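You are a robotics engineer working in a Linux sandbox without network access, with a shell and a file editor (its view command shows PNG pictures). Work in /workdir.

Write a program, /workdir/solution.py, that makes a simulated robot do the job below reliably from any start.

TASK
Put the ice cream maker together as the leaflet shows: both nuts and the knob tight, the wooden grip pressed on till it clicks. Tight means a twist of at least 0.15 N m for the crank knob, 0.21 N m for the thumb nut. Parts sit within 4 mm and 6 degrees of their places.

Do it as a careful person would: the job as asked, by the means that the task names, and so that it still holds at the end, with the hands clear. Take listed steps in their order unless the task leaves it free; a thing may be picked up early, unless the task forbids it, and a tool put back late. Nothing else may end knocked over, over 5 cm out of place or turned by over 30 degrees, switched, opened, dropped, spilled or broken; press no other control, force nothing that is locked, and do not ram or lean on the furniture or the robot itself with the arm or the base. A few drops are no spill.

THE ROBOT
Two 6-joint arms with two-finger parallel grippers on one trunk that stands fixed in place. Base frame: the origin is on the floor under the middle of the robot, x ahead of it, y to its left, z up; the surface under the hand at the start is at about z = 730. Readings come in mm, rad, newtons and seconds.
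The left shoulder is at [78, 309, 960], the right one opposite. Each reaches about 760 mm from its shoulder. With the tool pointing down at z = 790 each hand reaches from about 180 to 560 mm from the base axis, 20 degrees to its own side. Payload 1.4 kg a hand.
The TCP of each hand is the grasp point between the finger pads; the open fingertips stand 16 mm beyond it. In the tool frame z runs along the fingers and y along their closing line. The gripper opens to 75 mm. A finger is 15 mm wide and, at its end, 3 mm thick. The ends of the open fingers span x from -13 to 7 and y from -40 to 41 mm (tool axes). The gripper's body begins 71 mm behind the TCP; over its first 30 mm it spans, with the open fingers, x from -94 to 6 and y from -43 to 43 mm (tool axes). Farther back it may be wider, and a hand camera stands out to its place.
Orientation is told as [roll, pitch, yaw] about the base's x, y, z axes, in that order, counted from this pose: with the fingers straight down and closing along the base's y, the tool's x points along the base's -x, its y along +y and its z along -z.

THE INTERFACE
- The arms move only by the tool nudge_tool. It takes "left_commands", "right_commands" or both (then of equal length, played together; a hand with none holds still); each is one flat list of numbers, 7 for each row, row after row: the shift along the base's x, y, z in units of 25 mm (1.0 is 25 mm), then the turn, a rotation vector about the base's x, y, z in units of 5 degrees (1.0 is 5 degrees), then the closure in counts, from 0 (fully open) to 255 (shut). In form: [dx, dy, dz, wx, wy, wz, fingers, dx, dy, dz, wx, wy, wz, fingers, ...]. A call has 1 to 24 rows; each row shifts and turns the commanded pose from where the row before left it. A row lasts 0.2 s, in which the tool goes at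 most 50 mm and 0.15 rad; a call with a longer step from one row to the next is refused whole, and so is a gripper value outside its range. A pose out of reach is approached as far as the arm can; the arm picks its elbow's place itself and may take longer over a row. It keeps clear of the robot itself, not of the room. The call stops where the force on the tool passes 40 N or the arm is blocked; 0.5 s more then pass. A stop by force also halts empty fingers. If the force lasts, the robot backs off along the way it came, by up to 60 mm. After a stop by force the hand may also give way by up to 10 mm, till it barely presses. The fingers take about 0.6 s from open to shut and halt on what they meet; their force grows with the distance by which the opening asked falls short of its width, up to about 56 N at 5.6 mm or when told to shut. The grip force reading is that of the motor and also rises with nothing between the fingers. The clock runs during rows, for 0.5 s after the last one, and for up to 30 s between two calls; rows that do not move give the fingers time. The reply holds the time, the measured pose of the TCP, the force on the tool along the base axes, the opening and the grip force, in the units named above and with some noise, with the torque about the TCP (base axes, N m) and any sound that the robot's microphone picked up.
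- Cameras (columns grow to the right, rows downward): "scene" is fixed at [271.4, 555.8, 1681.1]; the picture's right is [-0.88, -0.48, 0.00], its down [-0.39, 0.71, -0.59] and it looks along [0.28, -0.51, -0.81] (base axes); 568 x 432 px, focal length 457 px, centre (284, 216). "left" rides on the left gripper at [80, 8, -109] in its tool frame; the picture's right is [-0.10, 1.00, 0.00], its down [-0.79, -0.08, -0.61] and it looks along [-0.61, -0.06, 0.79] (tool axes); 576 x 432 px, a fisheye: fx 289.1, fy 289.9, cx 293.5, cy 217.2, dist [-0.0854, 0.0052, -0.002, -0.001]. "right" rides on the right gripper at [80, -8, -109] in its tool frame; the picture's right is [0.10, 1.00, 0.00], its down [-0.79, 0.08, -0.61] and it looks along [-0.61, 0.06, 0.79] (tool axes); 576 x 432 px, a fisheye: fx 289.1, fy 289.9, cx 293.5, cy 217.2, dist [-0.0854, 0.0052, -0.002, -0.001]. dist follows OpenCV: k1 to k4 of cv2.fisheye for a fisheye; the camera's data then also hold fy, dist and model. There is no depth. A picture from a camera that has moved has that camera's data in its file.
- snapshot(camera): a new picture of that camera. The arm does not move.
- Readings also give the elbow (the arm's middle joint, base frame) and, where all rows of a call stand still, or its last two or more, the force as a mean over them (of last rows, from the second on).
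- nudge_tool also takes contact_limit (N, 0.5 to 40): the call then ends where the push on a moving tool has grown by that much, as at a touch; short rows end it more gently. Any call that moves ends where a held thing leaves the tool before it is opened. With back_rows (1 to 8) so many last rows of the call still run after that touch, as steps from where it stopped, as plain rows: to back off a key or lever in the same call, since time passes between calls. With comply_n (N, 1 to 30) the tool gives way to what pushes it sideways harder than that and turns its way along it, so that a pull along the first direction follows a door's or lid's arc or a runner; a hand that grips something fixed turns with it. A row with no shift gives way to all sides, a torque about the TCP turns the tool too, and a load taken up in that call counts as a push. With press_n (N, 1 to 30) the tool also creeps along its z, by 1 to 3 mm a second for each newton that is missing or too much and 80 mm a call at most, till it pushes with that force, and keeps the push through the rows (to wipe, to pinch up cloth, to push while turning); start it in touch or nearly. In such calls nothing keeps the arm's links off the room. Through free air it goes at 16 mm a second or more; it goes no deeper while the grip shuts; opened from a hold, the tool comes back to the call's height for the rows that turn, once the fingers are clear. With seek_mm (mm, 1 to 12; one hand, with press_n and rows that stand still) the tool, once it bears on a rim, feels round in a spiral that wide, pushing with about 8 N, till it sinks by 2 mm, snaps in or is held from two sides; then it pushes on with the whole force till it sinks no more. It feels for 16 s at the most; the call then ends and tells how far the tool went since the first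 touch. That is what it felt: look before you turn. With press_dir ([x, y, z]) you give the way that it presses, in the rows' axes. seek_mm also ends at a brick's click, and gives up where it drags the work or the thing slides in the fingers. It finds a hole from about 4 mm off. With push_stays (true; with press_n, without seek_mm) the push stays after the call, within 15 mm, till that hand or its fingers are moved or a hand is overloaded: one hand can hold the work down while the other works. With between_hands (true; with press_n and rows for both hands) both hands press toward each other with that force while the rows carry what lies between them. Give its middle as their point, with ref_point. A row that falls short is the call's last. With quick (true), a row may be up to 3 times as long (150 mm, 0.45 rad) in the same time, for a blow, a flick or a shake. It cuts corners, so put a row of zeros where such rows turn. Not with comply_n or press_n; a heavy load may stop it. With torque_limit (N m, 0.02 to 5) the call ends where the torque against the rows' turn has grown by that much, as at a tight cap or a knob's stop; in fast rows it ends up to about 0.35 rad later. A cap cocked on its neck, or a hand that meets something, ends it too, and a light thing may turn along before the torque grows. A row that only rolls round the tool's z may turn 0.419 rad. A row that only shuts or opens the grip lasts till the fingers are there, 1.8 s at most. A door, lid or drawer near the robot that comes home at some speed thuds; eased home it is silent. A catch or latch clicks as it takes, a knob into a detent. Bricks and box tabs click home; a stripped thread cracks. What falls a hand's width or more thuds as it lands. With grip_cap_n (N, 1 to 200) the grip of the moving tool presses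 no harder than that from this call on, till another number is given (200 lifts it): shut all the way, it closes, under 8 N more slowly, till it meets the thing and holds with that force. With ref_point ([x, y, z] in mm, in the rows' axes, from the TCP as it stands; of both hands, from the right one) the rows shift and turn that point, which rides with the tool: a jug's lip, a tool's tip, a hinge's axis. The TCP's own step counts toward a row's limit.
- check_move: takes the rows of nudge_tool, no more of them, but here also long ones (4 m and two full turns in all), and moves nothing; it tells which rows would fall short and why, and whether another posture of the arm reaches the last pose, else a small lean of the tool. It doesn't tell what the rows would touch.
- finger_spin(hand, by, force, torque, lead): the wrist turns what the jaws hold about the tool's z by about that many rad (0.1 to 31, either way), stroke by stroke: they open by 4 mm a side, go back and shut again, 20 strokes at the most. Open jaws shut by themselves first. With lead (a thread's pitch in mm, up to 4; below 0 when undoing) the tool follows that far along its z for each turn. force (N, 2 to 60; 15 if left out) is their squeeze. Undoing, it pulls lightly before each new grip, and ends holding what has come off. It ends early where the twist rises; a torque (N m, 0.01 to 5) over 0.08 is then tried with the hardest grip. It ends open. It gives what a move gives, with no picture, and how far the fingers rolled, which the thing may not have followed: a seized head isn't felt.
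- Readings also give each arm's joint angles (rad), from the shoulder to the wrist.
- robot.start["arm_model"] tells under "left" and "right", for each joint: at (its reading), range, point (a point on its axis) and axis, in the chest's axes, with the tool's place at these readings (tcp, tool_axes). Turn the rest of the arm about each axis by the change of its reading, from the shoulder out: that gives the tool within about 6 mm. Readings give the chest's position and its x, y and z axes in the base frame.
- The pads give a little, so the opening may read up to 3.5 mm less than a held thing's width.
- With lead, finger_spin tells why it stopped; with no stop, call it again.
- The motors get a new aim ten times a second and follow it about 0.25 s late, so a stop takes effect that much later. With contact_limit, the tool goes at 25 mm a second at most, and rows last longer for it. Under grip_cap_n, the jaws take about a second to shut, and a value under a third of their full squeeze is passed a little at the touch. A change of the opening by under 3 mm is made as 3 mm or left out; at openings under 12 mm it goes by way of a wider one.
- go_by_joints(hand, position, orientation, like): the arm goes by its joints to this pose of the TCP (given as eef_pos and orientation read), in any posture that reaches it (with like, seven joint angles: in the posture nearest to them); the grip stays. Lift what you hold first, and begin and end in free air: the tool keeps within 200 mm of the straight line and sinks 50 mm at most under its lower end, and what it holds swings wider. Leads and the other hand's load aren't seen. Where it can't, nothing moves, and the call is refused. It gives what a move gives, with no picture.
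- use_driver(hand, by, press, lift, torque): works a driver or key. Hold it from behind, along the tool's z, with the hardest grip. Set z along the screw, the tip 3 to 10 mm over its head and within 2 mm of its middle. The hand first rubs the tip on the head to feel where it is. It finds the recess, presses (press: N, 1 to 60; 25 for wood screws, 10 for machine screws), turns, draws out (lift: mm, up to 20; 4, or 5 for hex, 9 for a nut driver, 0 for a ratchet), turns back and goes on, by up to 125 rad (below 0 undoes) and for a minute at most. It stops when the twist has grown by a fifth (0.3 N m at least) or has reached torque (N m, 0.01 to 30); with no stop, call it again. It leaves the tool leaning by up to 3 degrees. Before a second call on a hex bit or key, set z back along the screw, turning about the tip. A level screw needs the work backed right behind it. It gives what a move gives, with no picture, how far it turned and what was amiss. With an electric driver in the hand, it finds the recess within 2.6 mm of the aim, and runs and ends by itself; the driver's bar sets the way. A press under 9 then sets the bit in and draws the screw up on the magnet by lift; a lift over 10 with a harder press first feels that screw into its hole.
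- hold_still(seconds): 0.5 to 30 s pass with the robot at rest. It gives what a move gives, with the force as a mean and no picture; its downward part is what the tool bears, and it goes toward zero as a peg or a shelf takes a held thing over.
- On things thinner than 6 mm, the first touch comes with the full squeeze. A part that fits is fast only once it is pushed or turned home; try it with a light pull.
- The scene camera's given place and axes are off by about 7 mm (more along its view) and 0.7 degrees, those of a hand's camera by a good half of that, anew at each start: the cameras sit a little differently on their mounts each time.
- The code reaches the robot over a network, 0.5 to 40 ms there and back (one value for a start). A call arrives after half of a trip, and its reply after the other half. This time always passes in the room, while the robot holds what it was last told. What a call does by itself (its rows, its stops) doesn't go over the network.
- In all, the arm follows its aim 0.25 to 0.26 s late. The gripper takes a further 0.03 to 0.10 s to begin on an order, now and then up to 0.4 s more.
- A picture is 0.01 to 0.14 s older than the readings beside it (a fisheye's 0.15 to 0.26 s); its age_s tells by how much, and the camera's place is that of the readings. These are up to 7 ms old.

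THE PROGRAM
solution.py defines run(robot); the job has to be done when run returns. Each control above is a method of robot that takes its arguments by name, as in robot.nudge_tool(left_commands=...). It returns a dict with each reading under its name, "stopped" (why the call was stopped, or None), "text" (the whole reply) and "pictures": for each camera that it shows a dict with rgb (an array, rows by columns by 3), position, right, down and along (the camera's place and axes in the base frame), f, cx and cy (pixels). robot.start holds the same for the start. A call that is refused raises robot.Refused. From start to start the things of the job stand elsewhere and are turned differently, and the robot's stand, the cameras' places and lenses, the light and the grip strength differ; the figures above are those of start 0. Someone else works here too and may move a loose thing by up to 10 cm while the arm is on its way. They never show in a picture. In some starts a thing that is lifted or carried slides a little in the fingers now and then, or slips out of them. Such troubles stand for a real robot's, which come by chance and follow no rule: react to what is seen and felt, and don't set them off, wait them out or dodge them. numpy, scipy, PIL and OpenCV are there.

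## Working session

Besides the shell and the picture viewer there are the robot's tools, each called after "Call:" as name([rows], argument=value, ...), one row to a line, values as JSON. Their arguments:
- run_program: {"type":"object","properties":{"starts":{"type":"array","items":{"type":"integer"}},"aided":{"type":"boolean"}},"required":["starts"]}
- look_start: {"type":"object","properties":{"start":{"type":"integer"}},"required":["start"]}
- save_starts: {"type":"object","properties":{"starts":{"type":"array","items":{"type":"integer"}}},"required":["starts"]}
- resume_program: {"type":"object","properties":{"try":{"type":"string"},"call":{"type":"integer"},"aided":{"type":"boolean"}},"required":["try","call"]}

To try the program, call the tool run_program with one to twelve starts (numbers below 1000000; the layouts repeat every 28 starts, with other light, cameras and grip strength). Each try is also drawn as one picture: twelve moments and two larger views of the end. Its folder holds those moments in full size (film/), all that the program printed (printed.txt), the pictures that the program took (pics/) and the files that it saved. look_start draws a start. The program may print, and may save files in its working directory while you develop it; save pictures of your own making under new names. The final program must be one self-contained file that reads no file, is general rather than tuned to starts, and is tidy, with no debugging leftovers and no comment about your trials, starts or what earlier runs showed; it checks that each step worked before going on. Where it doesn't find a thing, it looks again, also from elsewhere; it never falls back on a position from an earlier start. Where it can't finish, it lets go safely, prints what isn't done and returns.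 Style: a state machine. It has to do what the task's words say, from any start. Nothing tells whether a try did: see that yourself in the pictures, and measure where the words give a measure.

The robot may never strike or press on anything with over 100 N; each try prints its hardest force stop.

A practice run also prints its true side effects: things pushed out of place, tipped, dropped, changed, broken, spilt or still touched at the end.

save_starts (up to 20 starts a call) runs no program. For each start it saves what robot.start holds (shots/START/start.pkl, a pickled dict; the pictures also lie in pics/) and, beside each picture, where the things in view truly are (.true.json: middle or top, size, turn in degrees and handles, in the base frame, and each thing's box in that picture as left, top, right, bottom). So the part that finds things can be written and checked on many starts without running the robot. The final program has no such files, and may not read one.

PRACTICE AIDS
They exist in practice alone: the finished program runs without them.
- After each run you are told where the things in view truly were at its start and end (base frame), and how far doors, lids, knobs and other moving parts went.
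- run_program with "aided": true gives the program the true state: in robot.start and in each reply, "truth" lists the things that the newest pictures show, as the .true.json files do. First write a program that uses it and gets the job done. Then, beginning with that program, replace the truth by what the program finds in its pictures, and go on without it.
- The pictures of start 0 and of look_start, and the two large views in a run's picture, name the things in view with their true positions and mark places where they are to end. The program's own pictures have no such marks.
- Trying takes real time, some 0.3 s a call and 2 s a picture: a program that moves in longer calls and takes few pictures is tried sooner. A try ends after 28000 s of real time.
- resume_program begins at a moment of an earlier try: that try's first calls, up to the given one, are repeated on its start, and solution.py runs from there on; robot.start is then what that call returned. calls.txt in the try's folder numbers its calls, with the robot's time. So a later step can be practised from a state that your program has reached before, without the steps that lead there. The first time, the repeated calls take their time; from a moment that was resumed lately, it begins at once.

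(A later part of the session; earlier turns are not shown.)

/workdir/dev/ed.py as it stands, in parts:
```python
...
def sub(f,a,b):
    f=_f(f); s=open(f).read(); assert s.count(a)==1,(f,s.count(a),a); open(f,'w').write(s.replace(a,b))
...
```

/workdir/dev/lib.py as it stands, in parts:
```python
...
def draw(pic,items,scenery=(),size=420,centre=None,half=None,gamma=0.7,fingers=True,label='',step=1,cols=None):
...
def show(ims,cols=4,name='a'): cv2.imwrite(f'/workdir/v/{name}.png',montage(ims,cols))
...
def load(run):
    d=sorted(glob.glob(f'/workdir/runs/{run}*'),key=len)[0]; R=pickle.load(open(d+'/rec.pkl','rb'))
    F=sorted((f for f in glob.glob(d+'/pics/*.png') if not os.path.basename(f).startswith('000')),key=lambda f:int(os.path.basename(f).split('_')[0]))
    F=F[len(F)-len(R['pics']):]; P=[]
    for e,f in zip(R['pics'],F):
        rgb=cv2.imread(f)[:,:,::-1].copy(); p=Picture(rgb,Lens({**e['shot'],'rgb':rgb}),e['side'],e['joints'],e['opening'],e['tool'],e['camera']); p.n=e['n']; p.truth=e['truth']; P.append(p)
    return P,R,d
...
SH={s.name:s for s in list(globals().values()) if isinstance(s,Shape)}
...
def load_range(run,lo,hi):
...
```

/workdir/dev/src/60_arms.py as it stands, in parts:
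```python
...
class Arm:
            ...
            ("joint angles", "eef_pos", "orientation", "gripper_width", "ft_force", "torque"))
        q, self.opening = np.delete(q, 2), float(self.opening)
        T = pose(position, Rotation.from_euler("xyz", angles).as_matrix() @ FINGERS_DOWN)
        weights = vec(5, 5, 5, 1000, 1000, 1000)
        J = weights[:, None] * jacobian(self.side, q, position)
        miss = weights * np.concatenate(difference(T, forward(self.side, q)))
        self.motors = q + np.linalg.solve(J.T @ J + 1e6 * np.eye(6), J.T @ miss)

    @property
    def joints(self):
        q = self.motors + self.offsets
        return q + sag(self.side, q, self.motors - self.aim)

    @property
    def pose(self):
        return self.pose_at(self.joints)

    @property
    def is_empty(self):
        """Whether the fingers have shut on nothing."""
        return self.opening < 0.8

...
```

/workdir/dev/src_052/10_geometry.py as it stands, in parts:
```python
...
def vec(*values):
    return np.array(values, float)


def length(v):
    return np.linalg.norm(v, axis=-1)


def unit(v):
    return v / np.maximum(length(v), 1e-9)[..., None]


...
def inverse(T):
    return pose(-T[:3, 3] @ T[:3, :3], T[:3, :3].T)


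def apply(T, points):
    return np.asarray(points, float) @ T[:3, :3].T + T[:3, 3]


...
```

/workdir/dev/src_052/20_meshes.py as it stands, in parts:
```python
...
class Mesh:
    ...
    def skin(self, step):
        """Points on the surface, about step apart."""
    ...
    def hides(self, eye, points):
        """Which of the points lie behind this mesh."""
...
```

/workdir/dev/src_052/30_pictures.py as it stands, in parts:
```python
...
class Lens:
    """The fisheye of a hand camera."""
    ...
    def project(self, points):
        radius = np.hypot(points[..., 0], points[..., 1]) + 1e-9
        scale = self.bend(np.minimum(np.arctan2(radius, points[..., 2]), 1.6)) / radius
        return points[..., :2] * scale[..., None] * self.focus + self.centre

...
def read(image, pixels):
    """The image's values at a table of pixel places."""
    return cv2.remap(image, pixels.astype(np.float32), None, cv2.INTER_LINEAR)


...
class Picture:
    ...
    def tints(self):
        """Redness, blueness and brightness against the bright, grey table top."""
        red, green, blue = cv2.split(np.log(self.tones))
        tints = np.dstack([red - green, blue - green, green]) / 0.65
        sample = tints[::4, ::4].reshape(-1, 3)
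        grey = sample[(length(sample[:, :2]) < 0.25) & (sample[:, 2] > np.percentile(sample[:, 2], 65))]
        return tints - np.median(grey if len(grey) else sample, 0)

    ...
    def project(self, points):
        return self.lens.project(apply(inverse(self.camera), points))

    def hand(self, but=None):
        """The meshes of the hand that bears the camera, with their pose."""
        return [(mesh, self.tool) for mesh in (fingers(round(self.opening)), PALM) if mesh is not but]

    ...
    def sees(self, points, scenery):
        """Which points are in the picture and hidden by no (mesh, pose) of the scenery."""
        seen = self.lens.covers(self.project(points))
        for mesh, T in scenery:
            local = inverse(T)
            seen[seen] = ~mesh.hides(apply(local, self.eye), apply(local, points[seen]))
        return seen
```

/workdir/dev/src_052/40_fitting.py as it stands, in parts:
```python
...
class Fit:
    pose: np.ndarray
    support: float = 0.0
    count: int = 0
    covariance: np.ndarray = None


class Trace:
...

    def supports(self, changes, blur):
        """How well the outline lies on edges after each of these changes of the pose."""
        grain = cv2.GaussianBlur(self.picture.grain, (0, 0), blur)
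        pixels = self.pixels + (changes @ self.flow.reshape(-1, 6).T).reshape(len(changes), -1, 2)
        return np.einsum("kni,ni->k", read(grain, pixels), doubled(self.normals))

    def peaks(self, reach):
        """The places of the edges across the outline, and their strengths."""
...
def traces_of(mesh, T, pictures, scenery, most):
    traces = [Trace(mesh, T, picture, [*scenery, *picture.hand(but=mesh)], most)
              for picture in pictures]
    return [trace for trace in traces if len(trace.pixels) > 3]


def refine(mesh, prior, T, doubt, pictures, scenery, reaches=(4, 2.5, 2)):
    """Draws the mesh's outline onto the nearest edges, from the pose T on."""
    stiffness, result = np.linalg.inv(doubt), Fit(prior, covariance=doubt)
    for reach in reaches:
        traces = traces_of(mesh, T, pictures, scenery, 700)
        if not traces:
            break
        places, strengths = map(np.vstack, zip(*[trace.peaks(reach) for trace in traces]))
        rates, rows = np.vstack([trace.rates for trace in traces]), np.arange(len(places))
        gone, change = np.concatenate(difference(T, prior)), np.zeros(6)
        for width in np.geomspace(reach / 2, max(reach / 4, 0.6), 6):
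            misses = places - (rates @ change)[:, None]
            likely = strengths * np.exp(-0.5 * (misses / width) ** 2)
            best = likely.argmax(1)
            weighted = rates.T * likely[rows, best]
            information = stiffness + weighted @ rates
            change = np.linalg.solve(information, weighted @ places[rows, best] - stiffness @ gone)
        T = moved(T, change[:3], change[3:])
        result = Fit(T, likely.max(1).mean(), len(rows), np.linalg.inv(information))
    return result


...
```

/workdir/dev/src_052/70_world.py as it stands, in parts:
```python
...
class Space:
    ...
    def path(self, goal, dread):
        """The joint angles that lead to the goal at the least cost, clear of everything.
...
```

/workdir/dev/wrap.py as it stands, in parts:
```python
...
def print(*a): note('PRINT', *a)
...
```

```bash
cd /workdir && cat > dev/q2.py <<'E'
exec(open('dev/lib.py').read())
import re
for d in sorted(glob.glob('runs/04[0-9]_*')+glob.glob('runs/05*')):
    if not os.path.exists(d+'/notes.txt'): continue
    L=open(d+'/notes.txt').read().split('\n')
    for i,l in enumerate(L):
        if l.endswith('INSERT'):
            f=[x for x in L[:i] if 'FETCH' in x]
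            if not f or 'crank' not in f[-1]: continue
            n=int(l[1:].split()[0]); 
            if not os.path.exists(f'{d}/state_{n}.pkl'): continue
            S=pickle.load(open(f'{d}/state_{n}.pkl','rb')); G=S['transfer'][2][0]
            seg=[]
            for x in L[i+1:]:
                if re.match(r'\[\d+ \d+s\] [A-Z]{4}',x): break
                seg.append(x)
            sup=[max(float(s) for s in re.findall(r'(\d\.\d\d)/',x)) for x in seg if 'see crank' in x]
            print(d[5:],f[-1].split('] ',1)[1][6:24],'cam side','pin' if G[0,0]>0 else 'hub','tries',sum('lower' in x for x in seg),'sup %.2f'%np.mean(sup or [0]), 'first lowers',[x.split('to ')[1].split()[0] for x in seg if 'lower' in x][:6])
E
python3 dev/q2.py
```

```text
044_start11 crank right lean 4 cam side pin tries 1 sup 0.52 first lowers ['-1.3']
044_start14 crank left lean 39 cam side pin tries 1 sup 0.49 first lowers ['-1.2']
044_start19 crank left lean 20 cam side pin tries 1 sup 0.45 first lowers ['-0.3']
044_start4 crank left lean 10 cam side hub tries 1 sup 0.56 first lowers ['3.5']
044_start5 crank left lean 20 cam side hub tries 0 sup 0.63 first lowers []
044_start9 crank left lean 10 cam side hub tries 3 sup 0.52 first lowers ['11.0', '11.0', '0.5']
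050_start12 crank left lean 10 cam side hub tries 2 sup 0.53 first lowers ['22.8', '1.3']
050_start13 crank right lean 4 cam side pin tries 2 sup 0.51 first lowers ['10.8', '0.1']
050_start15 crank left lean 10 cam side pin tries 24 sup 0.48 first lowers ['23.5', '13.6', '14.0', '12.6', '13.9', '13.5']
050_start15 crank left lean 10 cam side pin tries 1 sup 0.47 first lowers ['1.1']
050_start16 crank right lean 4 cam side pin tries 2 sup 0.45 first lowers ['20.7', '-0.3']
050_start17 crank left lean 10 cam side hub tries 1 sup 0.59 first lowers ['2.7']
050_start18 crank left lean 10 cam side hub tries 1 sup 0.61 first lowers ['1.3']
052_start20 crank right lean 3 cam side pin tries 0 sup 0.50 first lowers []
052_start20 crank left lean 21 cam side hub tries 2 sup 0.53 first lowers ['23.4', '1.9']
052_start21 crank right lean 4 cam side pin tries 1 sup 0.51 first lowers ['0.6']
052_start23 crank left lean 19 cam side pin tries 1 sup 0.49 first lowers ['0.3']
052_start24 crank right lean 4 cam side pin tries 2 sup 0.47 first lowers ['19.4', '-0.9']
052_start27 crank left lean 10 cam side pin tries 2 sup 0.43 first lowers ['22.9', '2.0']
053_start10 crank left lean 0  cam side hub tries 1 sup 0.55 first lowers ['1.7']
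053_start22 crank left lean 10 cam side pin tries 1 sup 0.51 first lowers ['-0.3']
053_start25 crank right lean 4 cam side pin tries 1 sup 0.51 first lowers ['0.8']
053_start26 crank right lean 3 cam side pin tries 1 sup 0.49 first lowers ['0.4']
053_start6 crank right lean 3 cam side pin tries 3 sup 0.49 first lowers ['7.1', '12.3', '1.2']
053_start8 crank left lean 40 cam side hub tries 11 sup 0.49 first lowers ['19.3', '20.7', '18.2', '19.4', '8.4', '10.1']
```

```bash
cd /workdir && cat dev/src/20_meshes.py | sed -n 1,103p
```

```text
# ------------------------------------------------------------------ meshes

def loft(rings, hollow=False):
    """The solid through a row of rings. A hollow one joins its last ring to its first."""
    rings = np.array(rings, float)
    if not hollow:
        middles = rings[[0, -1]].mean(1, keepdims=True)
        ends = middles + 1e-4 * (rings[[0, -1]] - middles)
        rings = np.concatenate([ends[:1], rings, ends[1:]])
    a = np.arange(rings.size // 3).reshape(rings.shape[:2])
    b, d = np.roll(a, -1, 1), np.roll(a, -1, 0)
    c = np.roll(b, -1, 0)
    faces = np.concatenate([np.stack([a, b, c], -1), np.stack([a, c, d], -1)]).reshape(-1, 3)
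    vertices = rings.reshape(-1, 3)
    return vertices, faces if np.linalg.det(vertices[faces]).sum() > 0 else faces[:, ::-1]


def lathe(*profile, sides=36, hollow=False, x=0.0, phase=0.5):
    """A solid of revolution from (radius, height) pairs, its axis at x."""
    angles = (np.arange(sides) + phase) * 2 * np.pi / sides
    return loft([np.column_stack([x + r * np.cos(angles), r * np.sin(angles), np.full(sides, z)])
                 for r, z in profile], hollow)


def rectangle(xs, ys, z):
    return [(xs[0], ys[0], z), (xs[1], ys[0], z), (xs[1], ys[1], z), (xs[0], ys[1], z)]


def box(xs, ys, zs):
    return loft([rectangle(xs, ys, z) for z in zs])


def placed(T, solid):
    return apply(T, solid[0]), solid[1]


def around(count, *solids):
    """Copies of the solids, evenly turned about z."""
    return [placed(upright((0, 0, 0), 2 * np.pi * k / count), solid)
            for k in range(count) for solid in solids]


class Mesh:
    """Closed solids, with the edges that a camera can see of them."""

    def __init__(self, *solids):
        self.solids = solids
        starts = np.cumsum([0] + [len(vertices) for vertices, _ in solids])
        self.vertices = np.vstack([vertices for vertices, _ in solids])
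        faces = np.vstack([faces + start for (_, faces), start in zip(solids, starts)])
        corners = self.vertices[faces]
        normals = np.cross(corners[:, 1] - corners[:, 0], corners[:, 2] - corners[:, 0])
        real = length(normals) > 0.05
        self.normals = unit(normals)
        self.levels = (self.normals * corners[:, 0]).sum(1)
        self.corners, self.real = corners, real
        sides = np.sort(np.stack([faces, np.roll(faces, 1, 1)], -1).reshape(-1, 2), 1)
        order = np.lexsort(sides.T)
        edges, beside = sides[order[::2]], order.reshape(-1, 2) // 3
        keep = real[beside].all(1)
        self.edges, self.beside = edges[keep], beside[keep]
        self.sharp = self.normals[self.beside].prod(1).sum(1) < np.cos(38 * DEG)

    @lru_cache(None)
    def skin(self, step):
        """Points on the surface, about step apart."""
        points = []
        for a, b, c in self.corners[self.real]:
            count = int(max(length(b - a), length(c - a)) / step * 1.5) + 1
            u, v = np.nonzero(np.tri(count + 1)[::-1])
            points.append(a + (np.outer(u, b - a) + np.outer(v, c - a)) / count)
        points = np.vstack(points)
        return points[np.unique((points / step).round(), axis=0, return_index=True)[1]]

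    def facing(self, eye):
        return self.normals @ eye > self.levels

    def outline(self, eye, step, most):
        """Points on the creases and contours seen from the eye, and their directions."""
        front = self.facing(eye)[self.beside]
        edges = self.edges[(front[:, 0] != front[:, 1]) | (self.sharp & front.any(1))]
        a, b = self.vertices[edges[:, 0]], self.vertices[edges[:, 1]]
        spans = np.r_[0, np.cumsum(length(unit(a - eye) - unit(b - eye)))]
        count = int(np.clip(spans[-1] / step, 1, most))
        at = np.interp((np.arange(count) + 0.5) / count * spans[-1], spans, np.arange(len(spans)))
        index = at.astype(int)
        return a[index] + (at - index)[:, None] * (b - a)[index], unit(b - a)[index]

    def hides(self, eye, points):
        """Which of the points lie behind this mesh."""
        front = self.facing(eye) & self.real
        corners = (self.corners[front] - eye).astype(np.float32)
        rays = (points - eye).astype(np.float32)
        walls = np.cross(corners, np.roll(corners, 1, 1))
        within = (rays @ walls[:, 0].T >= 0) & (rays @ walls[:, 1].T >= 0)
        ray, face = np.nonzero(within & (rays @ walls[:, 2].T >= 0))
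        normals = self.normals[front][face]
        share = (normals * corners[face, 0]).sum(1) / np.minimum((normals * rays[ray]).sum(1), -1e-6)
        hidden = np.zeros(len(points), bool)
        hidden[ray[(1 - share) * length(rays[ray]) > 1.0]] = True
        return hidden
```

```bash
cd /workdir && cat > dev/q3.py <<'E'
exec(open('dev/lib.py').read())
out=[]
for d in sorted(glob.glob('runs/05[023]_*')):
    run=d[5:]; R=pickle.load(open(d+'/rec.pkl','rb'))
    F=sorted((f for f in glob.glob(d+'/pics/*.png') if not os.path.basename(f).startswith('000')),key=lambda f:int(os.path.basename(f).split('_')[0]))
    F=F[len(F)-len(R['pics']):]
    for e,f in zip(R['pics'],F):
        acc=[x for x in e['fits'] if x[4]==0 and x[3]==0 and x[0] not in('tub','dasher')]
        if not acc: continue
        rgb=cv2.imread(f)[:,:,::-1].copy(); p=Picture(rgb,Lens({**e['shot'],'rgb':rgb}),e['side'],e['joints'],e['opening'],e['tool'],e['camera'])
        for name,prior,T,_,_ in acc:
            sh=SH[name]; k=min([i for i,x in enumerate(e['parts']) if x[0]==name],key=lambda i:length(e['parts'][i][3][:3,3]-T[:3,3]))
            scen=[(SH[x[0]].mesh,x[3]) for i,x in enumerate(e['parts']) if i!=k]
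            pts=sh.mesh.skin(2 if length(sh.middle)<50 and name!='top frame' and name!='lid' else 4); pts=pts[::len(pts)//600+1]
            pts=apply(T,pts[~sh.mesh.hides(apply(inverse(T),p.eye),pts)]); pts=pts[p.sees(pts,[*scen,*p.hand()])]
            if len(pts)<5: continue
            t=read(p.tints,p.project(pts)[None])[0]
            sup=max([x[3] for x in e['fits'] if x[0]==name and x[2] is T] or [0])
            out.append((run,e['n'],name,e['parts'][k][2],sup,t))
pickle.dump(out,open('v/tints.pkl','wb')); print(len(out))
E
time python3 dev/q3.py
cat > dev/q4.py <<'E'
import pickle,numpy as np
np.set_printoptions(precision=2,suppress=True,linewidth=200)
O=pickle.load(open('v/tints.pkl','rb'))
for name in sorted({o[2] for o in O}):
    M=np.array([np.median(o[5],0) for o in O if o[2]==name])
    print(name,len(M)); print('  red ',np.percentile(M[:,0],[0,1,5,50,95,99,100])); print('  blue',np.percentile(M[:,1],[0,1,5,50,95,99,100])); print('  lum ',np.percentile(M[:,2],[0,1,5,50,95,99,100]))
E
python3 dev/q4.py
```

```text
1669
bushing 99
  red  [-0.05 -0.01  0.    0.03  0.1   0.11  0.11]
  blue [-0.15 -0.14 -0.13 -0.08 -0.04  0.01  0.03]
  lum  [-0.86 -0.8  -0.77 -0.27  0.11  0.17  0.29]
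can 168
  red  [-0.05 -0.04 -0.03 -0.    0.19  0.2   0.23]
  blue [-0.28 -0.25 -0.21 -0.01  0.02  0.04  0.05]
  lum  [-1.52 -1.38 -1.2  -0.87 -0.64 -0.6  -0.58]
crank 241
  red  [-0.02  0.15  0.2   0.61  0.9   0.94  1.01]
  blue [-0.25 -0.19 -0.16 -0.07 -0.01  0.03  0.05]
  lum  [-1.66 -1.47 -1.27 -0.98 -0.56 -0.37 -0.25]
knob 258
  red  [-0.    0.01  0.01  0.04  0.13  0.16  0.18]
  blue [-0.11 -0.11 -0.08 -0.02  0.01  0.04  0.06]
  lum  [-2.25 -2.09 -1.94 -1.42 -1.02 -0.81 -0.62]
lid 120
  red  [-0.02 -0.01  0.    0.05  0.13  0.15  0.16]
  blue [-0.15 -0.14 -0.1  -0.03  0.    0.02  0.02]
  lum  [-1.01 -0.97 -0.89 -0.49 -0.06 -0.02  0.08]
thumb nut 484
  red  [0.   0.13 0.19 0.29 0.37 0.42 0.48]
  blue [-1.25 -1.09 -1.01 -0.83 -0.49 -0.29 -0.01]
  lum  [-2.4  -2.3  -2.2  -1.38 -0.37  0.17  0.23]
top frame 195
  red  [-0.41 -0.39 -0.38 -0.3  -0.23 -0.2  -0.15]
  blue [-0.25 -0.25 -0.24 -0.19 -0.12 -0.11 -0.1 ]
  lum  [-1.4  -1.27 -1.19 -0.86 -0.39 -0.3  -0.26]
wooden grip 104
  red  [0.18 0.2  0.21 0.26 0.31 0.34 0.34]
  blue [-0.42 -0.38 -0.37 -0.33 -0.28 -0.26 -0.23]
  lum  [-1.69 -1.68 -1.56 -0.77 -0.26 -0.14 -0.12]
real	0m35.694s
user	0m30.819s
sys	0m3.674s
```

```bash
cd /workdir && cat > dev/q4.py <<'E'
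import pickle,numpy as np
np.set_printoptions(precision=2,suppress=True,linewidth=200)
O=pickle.load(open('v/tints.pkl','rb'))
H={'crank':(0.65,0),'thumb nut':(0.2,-0.7),'top frame':(-0.35,-0.15),'wooden grip':(0.2,-0.3),'knob':(0,0),'bushing':(0,-0.05),'lid':(0,0),'can':(0,0)}
for name in H:
    rows=[]
    for o in O:
        if o[2]!=name: continue
        t=o[5][:,:2]; h=np.array(H[name]); n=np.linalg.norm(h)
        if n>0.2:
            a=t@h/n; c=abs(t@np.array([-h[1],h[0]])/n); s=((a>0.15)&(c<0.45*a+0.03)).mean()
        else: s=(np.linalg.norm(t-h,axis=1)<0.2).mean()
        rows.append((round(s,2),o[0][4:]+'/'+o[0][:3],o[1],o[3],round(o[4],2),len(t)))
    rows.sort(key=lambda r:r[0]); print(name,np.percentile([r[0] for r in rows],[1,5,25,50])); 
    for r in rows[:9 if name=='crank' else 4]: print('   ',*r)
E
python3 dev/q4.py
```

```text
crank [0.12 0.47 0.78 0.87]
    0.0 start8/053 997 0 0.38 119
    0.08 start8/053 878 left 0.6 192
    0.09 start8/053 881 left 0.63 192
    0.16 start8/053 983 left 0.54 185
    0.17 start8/053 973 left 0.51 96
    0.29 start17/050 1202 0 0.41 59
    0.31 start24/052 1040 0 0.46 143
    0.33 start13/050 915 0 0.5 209
    0.42 start17/050 1372 0 0.58 222
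thumb nut [0.47 0.57 0.78 0.89]
    0.14 start10/053 473 0 0.44 139
    0.17 start22/053 657 left 0.43 115
    0.25 start18/050 508 0 0.5 141
    0.38 start18/050 372 left 0.58 143
top frame [0.59 0.67 0.81 0.9 ]
    0.51 start23/052 353 None 0.78 228
    0.55 start16/050 520 right 0.59 146
    0.59 start23/052 360 left 0.74 177
    0.6 start17/050 344 left 0.78 159
wooden grip [0.83 0.87 0.92 0.94]
    0.82 start18/050 1049 right 0.43 206
    0.83 start18/050 1055 right 0.46 207
    0.84 start23/052 1050 right 0.72 202
    0.85 start13/050 1072 right 0.62 209
knob [0.46 0.7  0.85 0.95]
    0.42 start16/050 1650 0 0.57 191
    0.43 start13/050 1047 0 0.59 195
    0.45 start6/053 1062 0 0.47 191
    0.47 start22/053 1089 0 0.48 188
bushing [0.7  0.74 0.85 0.95]
    0.64 start21/052 106 left 0.73 269
    0.7 start18/050 706 left 0.52 281
    0.7 start10/053 684 left 0.62 297
    0.71 start27/052 687 left 0.75 280
lid [0.5  0.57 0.73 0.84]
    0.48 start26/052 241 left 0.68 215
    0.49 start26/052 245 left 0.64 216
    0.54 start10/053 219 left 0.67 213
    0.55 start26/053 244 left 0.68 215
can [0.39 0.43 0.58 0.94]
    0.37 start26/053 148 left 0.63 183
    0.38 start12/050 212 left 0.65 184
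    0.4 start12/050 206 left 0.64 184
    0.4 start17/050 208 left 0.67 171
```

```bash
cd /workdir && cat > dev/q1.py <<'E'
exec(open('dev/lib.py').read())
def share(sh,T,p,scen):
    pts=apply(T,sh.mesh.skin(2)); pts=pts[p.sees(pts,[(sh.mesh,T),*scen,*p.hand()])]
    px=np.unique((p.project(pts)/2).round(),axis=0)*2
    t=read(p.tints,px[None])[0,:,:2]; h=unit(vec(*sh.tint[:2])); a=t@h
    return ((a>0.15)&(length(t-a[:,None]*h)<0.45*a+0.03)).mean()
ims=[]
for run,n,name in [('053_start8',878,'crank'),('053_start8',881,'crank'),('053_start8',889,'crank'),('053_start8',973,'crank'),('053_start8',983,'crank'),('050_start17',1202,'crank'),('052_start24',1040,'crank'),('050_start13',915,'crank'),('050_start17',1372,'crank'),('053_start10',473,'thumb nut'),('053_start22',657,'thumb nut'),('050_start18',508,'thumb nut')]:
    p=load_range(run,n,n)[0]; e=p.e; sh=SH[name]
    F=[x for x in e['fits'] if x[0]==name]; T=F[-1][2]
    k=min([i for i,x in enumerate(e['parts']) if x[0]==name],key=lambda i:length(e['parts'][i][3][:3,3]-T[:3,3]))
    scen=[(SH[x[0]].mesh,x[3]) for i,x in enumerate(e['parts']) if i!=k]
    t0=time.time(); s=share(sh,T,p,scen); dt=time.time()-t0
    print(run,n,'%.2f first fit %.2f'%(s,share(sh,F[0][2],p,scen)),'%.3fs'%dt)
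    ims.append(draw(p,[(sh.mesh,T),(sh.mesh,F[0][2].copy())][:2 if n==878 else 1],label=f'{run} {n} {s:.2f}',size=380,step=2))
show(ims,4)
E
python3 dev/q1.py
```

```text
053_start8 878 0.31 first fit 0.20 0.037s
053_start8 881 0.33 first fit 0.33 0.015s
053_start8 889 0.94 first fit 0.91 0.012s
053_start8 973 0.24 first fit 0.92 0.013s
053_start8 983 0.30 first fit 0.25 0.014s
050_start17 1202 0.27 first fit 0.27 0.014s
052_start24 1040 0.41 first fit 0.41 0.013s
050_start13 915 0.36 first fit 0.36 0.016s
050_start17 1372 0.53 first fit 0.53 0.018s
053_start10 473 0.09 first fit 0.09 0.027s
053_start22 657 0.30 first fit 0.30 0.013s
050_start18 508 0.21 first fit 0.21 0.013s
```

View /workdir/v/a.png

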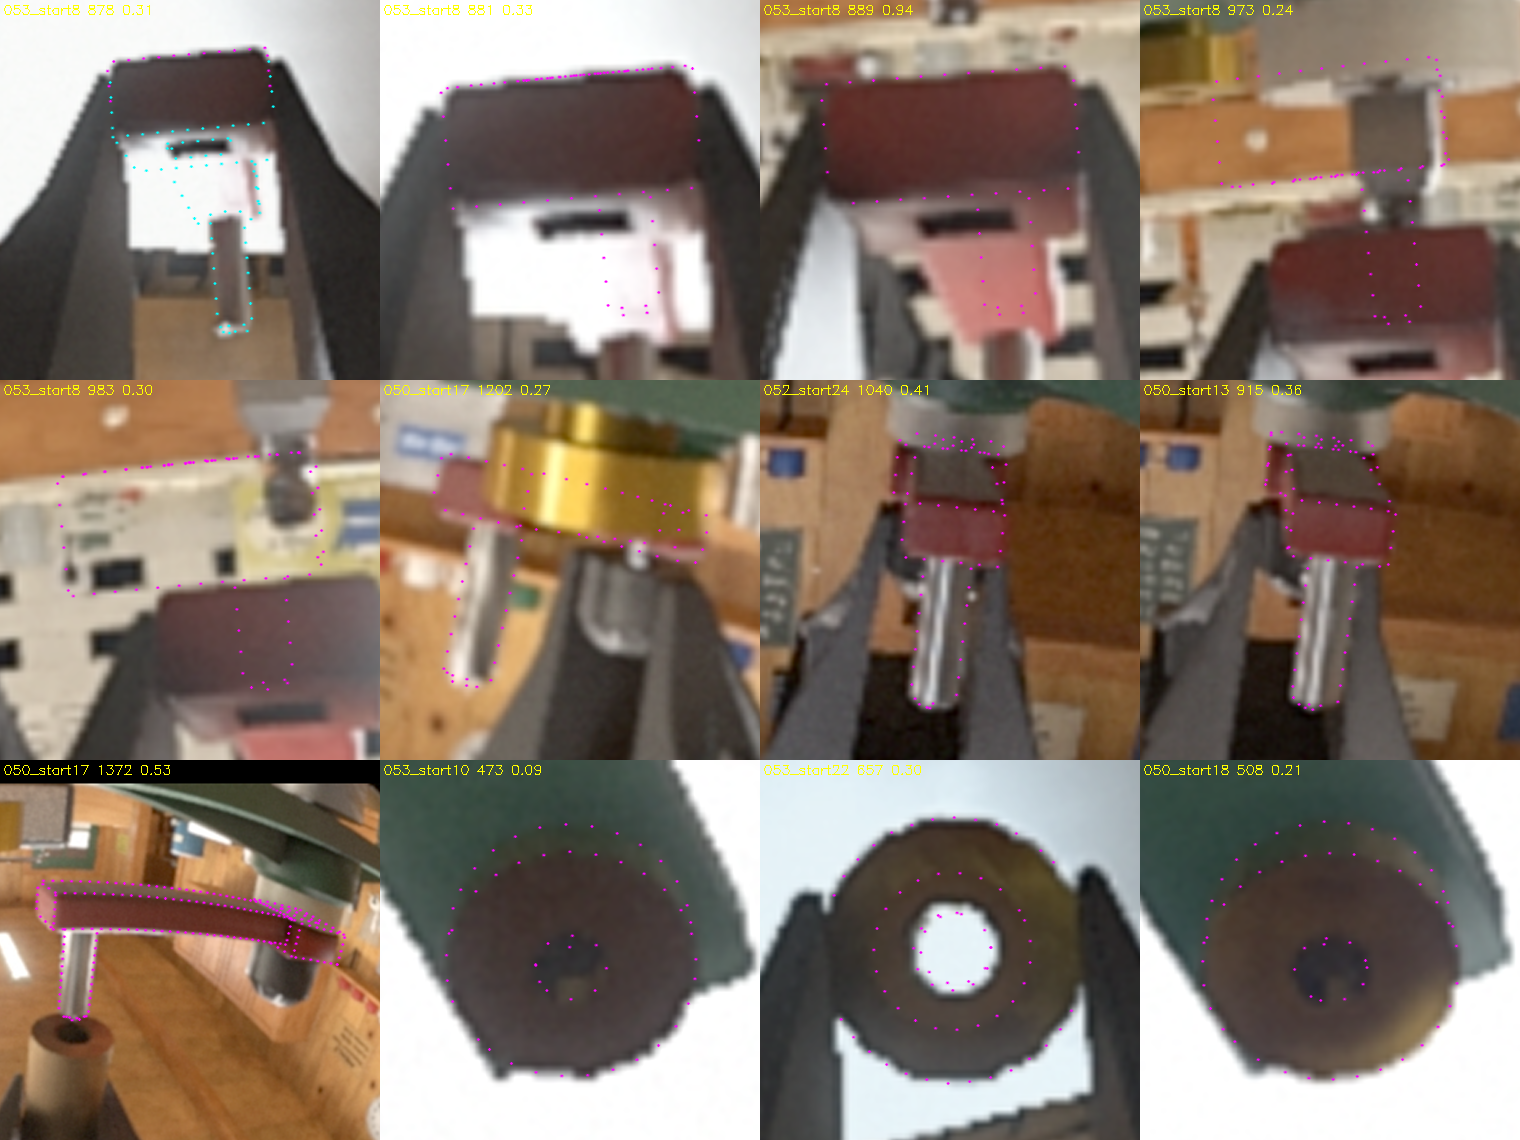

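```bash
cd /workdir && cp -r dev/src dev/src_053 && cat dev/ed.py && cat > /tmp/e1.py <<'E'
exec(open('dev/ed.py').read())
sub('40','''    def supports(self, changes, blur):''','''    @property
    def shares(self):
        """What each point counts for. Edges that coincide in the picture count once."""
        return 1 / cKDTree(self.pixels).query_ball_point(self.pixels, 1.2, return_length=True)

    def supports(self, changes, blur):''')
sub('40','''        result = Fit(T, likely.max(1).mean(), len(rows), np.linalg.inv(information))
''','''        shares = np.concatenate([trace.shares for trace in traces])
        result = Fit(T, np.average(likely.max(1), weights=shares), shares.sum(), np.linalg.inv(information))
''')
sub('40','''    count: int = 0
''','''    count: float = 0.0
''')
E
python3 /tmp/e1.py; grep -n "covariance" dev/src/*.py | head; cat > dev/q5.py <<'E'
exec(open('dev/lib.py').read())
out=[]
for d in sorted(glob.glob('runs/05[3]_*')):
    run=d[5:]; R=pickle.load(open(d+'/rec.pkl','rb'))
    F=sorted((f for f in glob.glob(d+'/pics/*.png') if not os.path.basename(f).startswith('000')),key=lambda f:int(os.path.basename(f).split('_')[0]))
    F=F[len(F)-len(R['pics']):]
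    for e,f in zip(R['pics'],F):
        acc=[x for x in e['fits'] if x[4]==0 and x[3]==0]
        if not acc: continue
        rgb=cv2.imread(f)[:,:,::-1].copy(); p=Picture(rgb,Lens({**e['shot'],'rgb':rgb}),e['side'],e['joints'],e['opening'],e['tool'],e['camera'])
        for name,prior,T,_,_ in acc:
            sh=SH[name]; k=min([i for i,x in enumerate(e['parts']) if x[0]==name],key=lambda i:length(e['parts'][i][3][:3,3]-T[:3,3]))
            scen=[(SH[x[0]].mesh,x[3]) for i,x in enumerate(e['parts']) if i!=k]
            tr=traces_of(sh.mesh,T,[p],scen,700)
            if not tr: continue
            pl,st=tr[0].peaks(2); lk=(st*np.exp(-0.5*(pl/0.6)**2)).max(1); w=tr[0].shares
            out.append((run,e['n'],name,lk.mean(),np.average(lk,weights=w),len(w),w.sum()))
for name in sorted({o[2] for o in out}):
    M=np.array([o[3:] for o in out if o[2]==name]); print(name,len(M),'old',np.percentile(M[:,0],[0,5,50]),'new',np.percentile(M[:,1],[0,5,50]),'count ratio',np.percentile(M[:,3]/M[:,2],[0,5,50]))
print([o for o in out if o[0]=='053_start8' and o[2]=='crank' and o[1] in (878,881,973,983,997)])
E
python3 dev/q5.py
```

```text
import glob
def _f(f): return glob.glob(f'/workdir/dev/src/{f}*')[0] if f[0].isdigit() else '/workdir/dev/'+f
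def sub(f,a,b):
    f=_f(f); s=open(f).read(); assert s.count(a)==1,(f,s.count(a),a); open(f,'w').write(s.replace(a,b))
def cut(f,a,b,new):
    f=_f(f); s=open(f).read(); assert s.count(a)==1,(f,s.count(a),a); i=s.index(a); j=s.index(b,i+1) if b else len(s); open(f,'w').write(s[:i]+new+s[j:])
dev/src/40_fitting.py:6:    """The covariance of a pose, from mm and degrees."""
dev/src/40_fitting.py:11:    """The covariance of the pose T from mm along, and degrees about, the axes of the pose pivot."""
dev/src/40_fitting.py:23:    covariance: np.ndarray = None
dev/src/40_fitting.py:80:    stiffness, result = np.linalg.inv(doubt), Fit(prior, covariance=doubt)
dev/src/40_fitting.py:102:    """The pose near the prior, within the covariance doubt, that suits the pictures best."""
dev/src/40_fitting.py:105:        return Fit(prior, covariance=doubt)
dev/src/50_calibration.py:70:        np.eye(6) / (3 * DEG) ** 2, np.linalg.inv(hand.covariance + spread(0.2, 0.3, 0.03, 0.03)))],
bushing 30 old [0.59 0.61 0.76] new [0.6  0.61 0.77] count ratio [0.93 0.94 0.98]
can 50 old [0.57 0.59 0.67] new [0.57 0.59 0.67] count ratio [0.94 0.95 0.99]
crank 66 old [0.36 0.39 0.53] new [0.33 0.37 0.5 ] count ratio [0.55 0.56 0.92]
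dasher 78 old [0.17 0.35 0.49] new [0.19 0.35 0.5 ] count ratio [0.71 0.79 0.92]
knob 110 old [0.07 0.09 0.62] new [0.08 0.09 0.6 ] count ratio [0.76 0.9  0.94]
lid 38 old [0.56 0.61 0.69] new [0.56 0.61 0.69] count ratio [0.93 0.95 0.98]
thumb nut 120 old [0.44 0.52 0.61] new [0.44 0.52 0.62] count ratio [0.83 0.91 0.95]
top frame 39 old [0.53 0.57 0.64] new [0.55 0.57 0.66] count ratio [0.82 0.83 0.88]
tub 530 old [0.38 0.53 0.71] new [0.39 0.53 0.71] count ratio [0.82 0.96 0.99]
wooden grip 28 old [0.51 0.52 0.66] new [0.51 0.53 0.67] count ratio [0.92 0.92 0.94]
[('053_start8', 878, 'crank', np.float64(0.5915716878988391), np.float64(0.41627430646594044), 148, np.float64(82.99047619047619)), ('053_start8', 881, 'crank', np.float64(0.6174004735197076), np.float64(0.45751262683989696), 152, np.float64(85.71190476190476)), ('053_start8', 973, 'crank', np.float64(0.5087244011979578), np.float64(0.368571408551794), 92, np.float64(59.416666666666664)), ('053_start8', 983, 'crank', np.float64(0.5238565266398987), np.float64(0.3297007738896104), 171, np.float64(104.13809523809523)), ('053_start8', 997, 'crank', np.float64(0.39249264126099553), np.float64(0.3374798570827995), 129, np.float64(91.55000000000001))]
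```

```bash
cd /workdir && cat >> dev/q5.py <<'E'
print([(o[0][4:],o[1],o[2],round(o[4],2),o[5]) for o in out if o[4]<0.36])
E
python3 dev/q5.py | tail -1; grep -n "see knob" runs/053_start8/notes.txt | sed -n 8,16p
```

```text
[('start10', 681, 'dasher', np.float64(0.36), 67), ('start10', 718, 'dasher', np.float64(0.36), 33), ('start6', 171, 'knob', np.float64(0.27), 61), ('start6', 171, 'knob', np.float64(0.1), 61), ('start6', 171, 'knob', np.float64(0.18), 68), ('start6', 171, 'knob', np.float64(0.16), 70), ('start6', 171, 'knob', np.float64(0.17), 68), ('start6', 171, 'knob', np.float64(0.14), 62), ('start6', 171, 'knob', np.float64(0.09), 57), ('start6', 171, 'knob', np.float64(0.13), 64), ('start6', 171, 'knob', np.float64(0.14), 76), ('start6', 171, 'knob', np.float64(0.11), 76), ('start6', 171, 'knob', np.float64(0.08), 64), ('start6', 171, 'knob', np.float64(0.19), 58), ('start6', 171, 'knob', np.float64(0.17), 61), ('start6', 171, 'knob', np.float64(0.09), 67), ('start6', 171, 'knob', np.float64(0.1), 60), ('start6', 171, 'knob', np.float64(0.09), 61), ('start6', 171, 'knob', np.float64(0.16), 59), ('start6', 171, 'knob', np.float64(0.08), 62), ('start6', 171, 'knob', np.float64(0.1), 66), ('start6', 171, 'knob', np.float64(0.13), 69), ('start6', 171, 'knob', np.float64(0.15), 68), ('start6', 171, 'knob', np.float64(0.14), 67), ('start6', 171, 'knob', np.float64(0.1), 70), ('start6', 171, 'knob', np.float64(0.09), 67), ('start6', 171, 'knob', np.float64(0.14), 62), ('start6', 171, 'knob', np.float64(0.08), 57), ('start8', 393, 'dasher', np.float64(0.19), 8), ('start8', 393, 'dasher', np.float64(0.19), 8), ('start8', 885, 'dasher', np.float64(0.35), 46), ('start8', 898, 'dasher', np.float64(0.36), 35), ('start8', 915, 'dasher', np.float64(0.31), 31), ('start8',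 983, 'crank', np.float64(0.33), 171), ('start8', 983, 'dasher', np.float64(0.36), 11), ('start8', 997, 'crank', np.float64(0.34), 129)]
342:[1070 1670s]   see knob 0.63/89 [ 0.1 -1.1 -0.4] [-0.  0.  0.] 
343:[1078 1680s]   see knob 0.69/83 [-0.5 -0.   0.6] [-0.4  0.5 -0.1] 
345:[1083 1693s]   see knob 0.69/83 [ 0.  -0.1  0.2] [-0.1  0.1 -0. ] 
347:[1088 1698s]   see knob 0.70/83 [-0.  0.  0.] [ 0.1  0.1 -0. ] 
350:[1096 1706s]   see knob 0.72/83 [-0.  0. -0.] [-0. -0.  0.] 
360:[1121 1751s]   see knob 0.74/81 [-0.2 -0.   0.1] [-0.2  0.6 -0. ] 
362:[1133 1766s]   see knob 0.57/90 [1.2 0.4 0.7] [-0.  0. -0.] 
365:[1137 1770s]   see knob 0.61/89 [-0.2 -0.1 -0.7] [-0.  0. -0.] 
366:[1146 1781s]   see knob 0.69/84 [-0.1  0.   0.5] [-0.5  0.4  0. ] 
```

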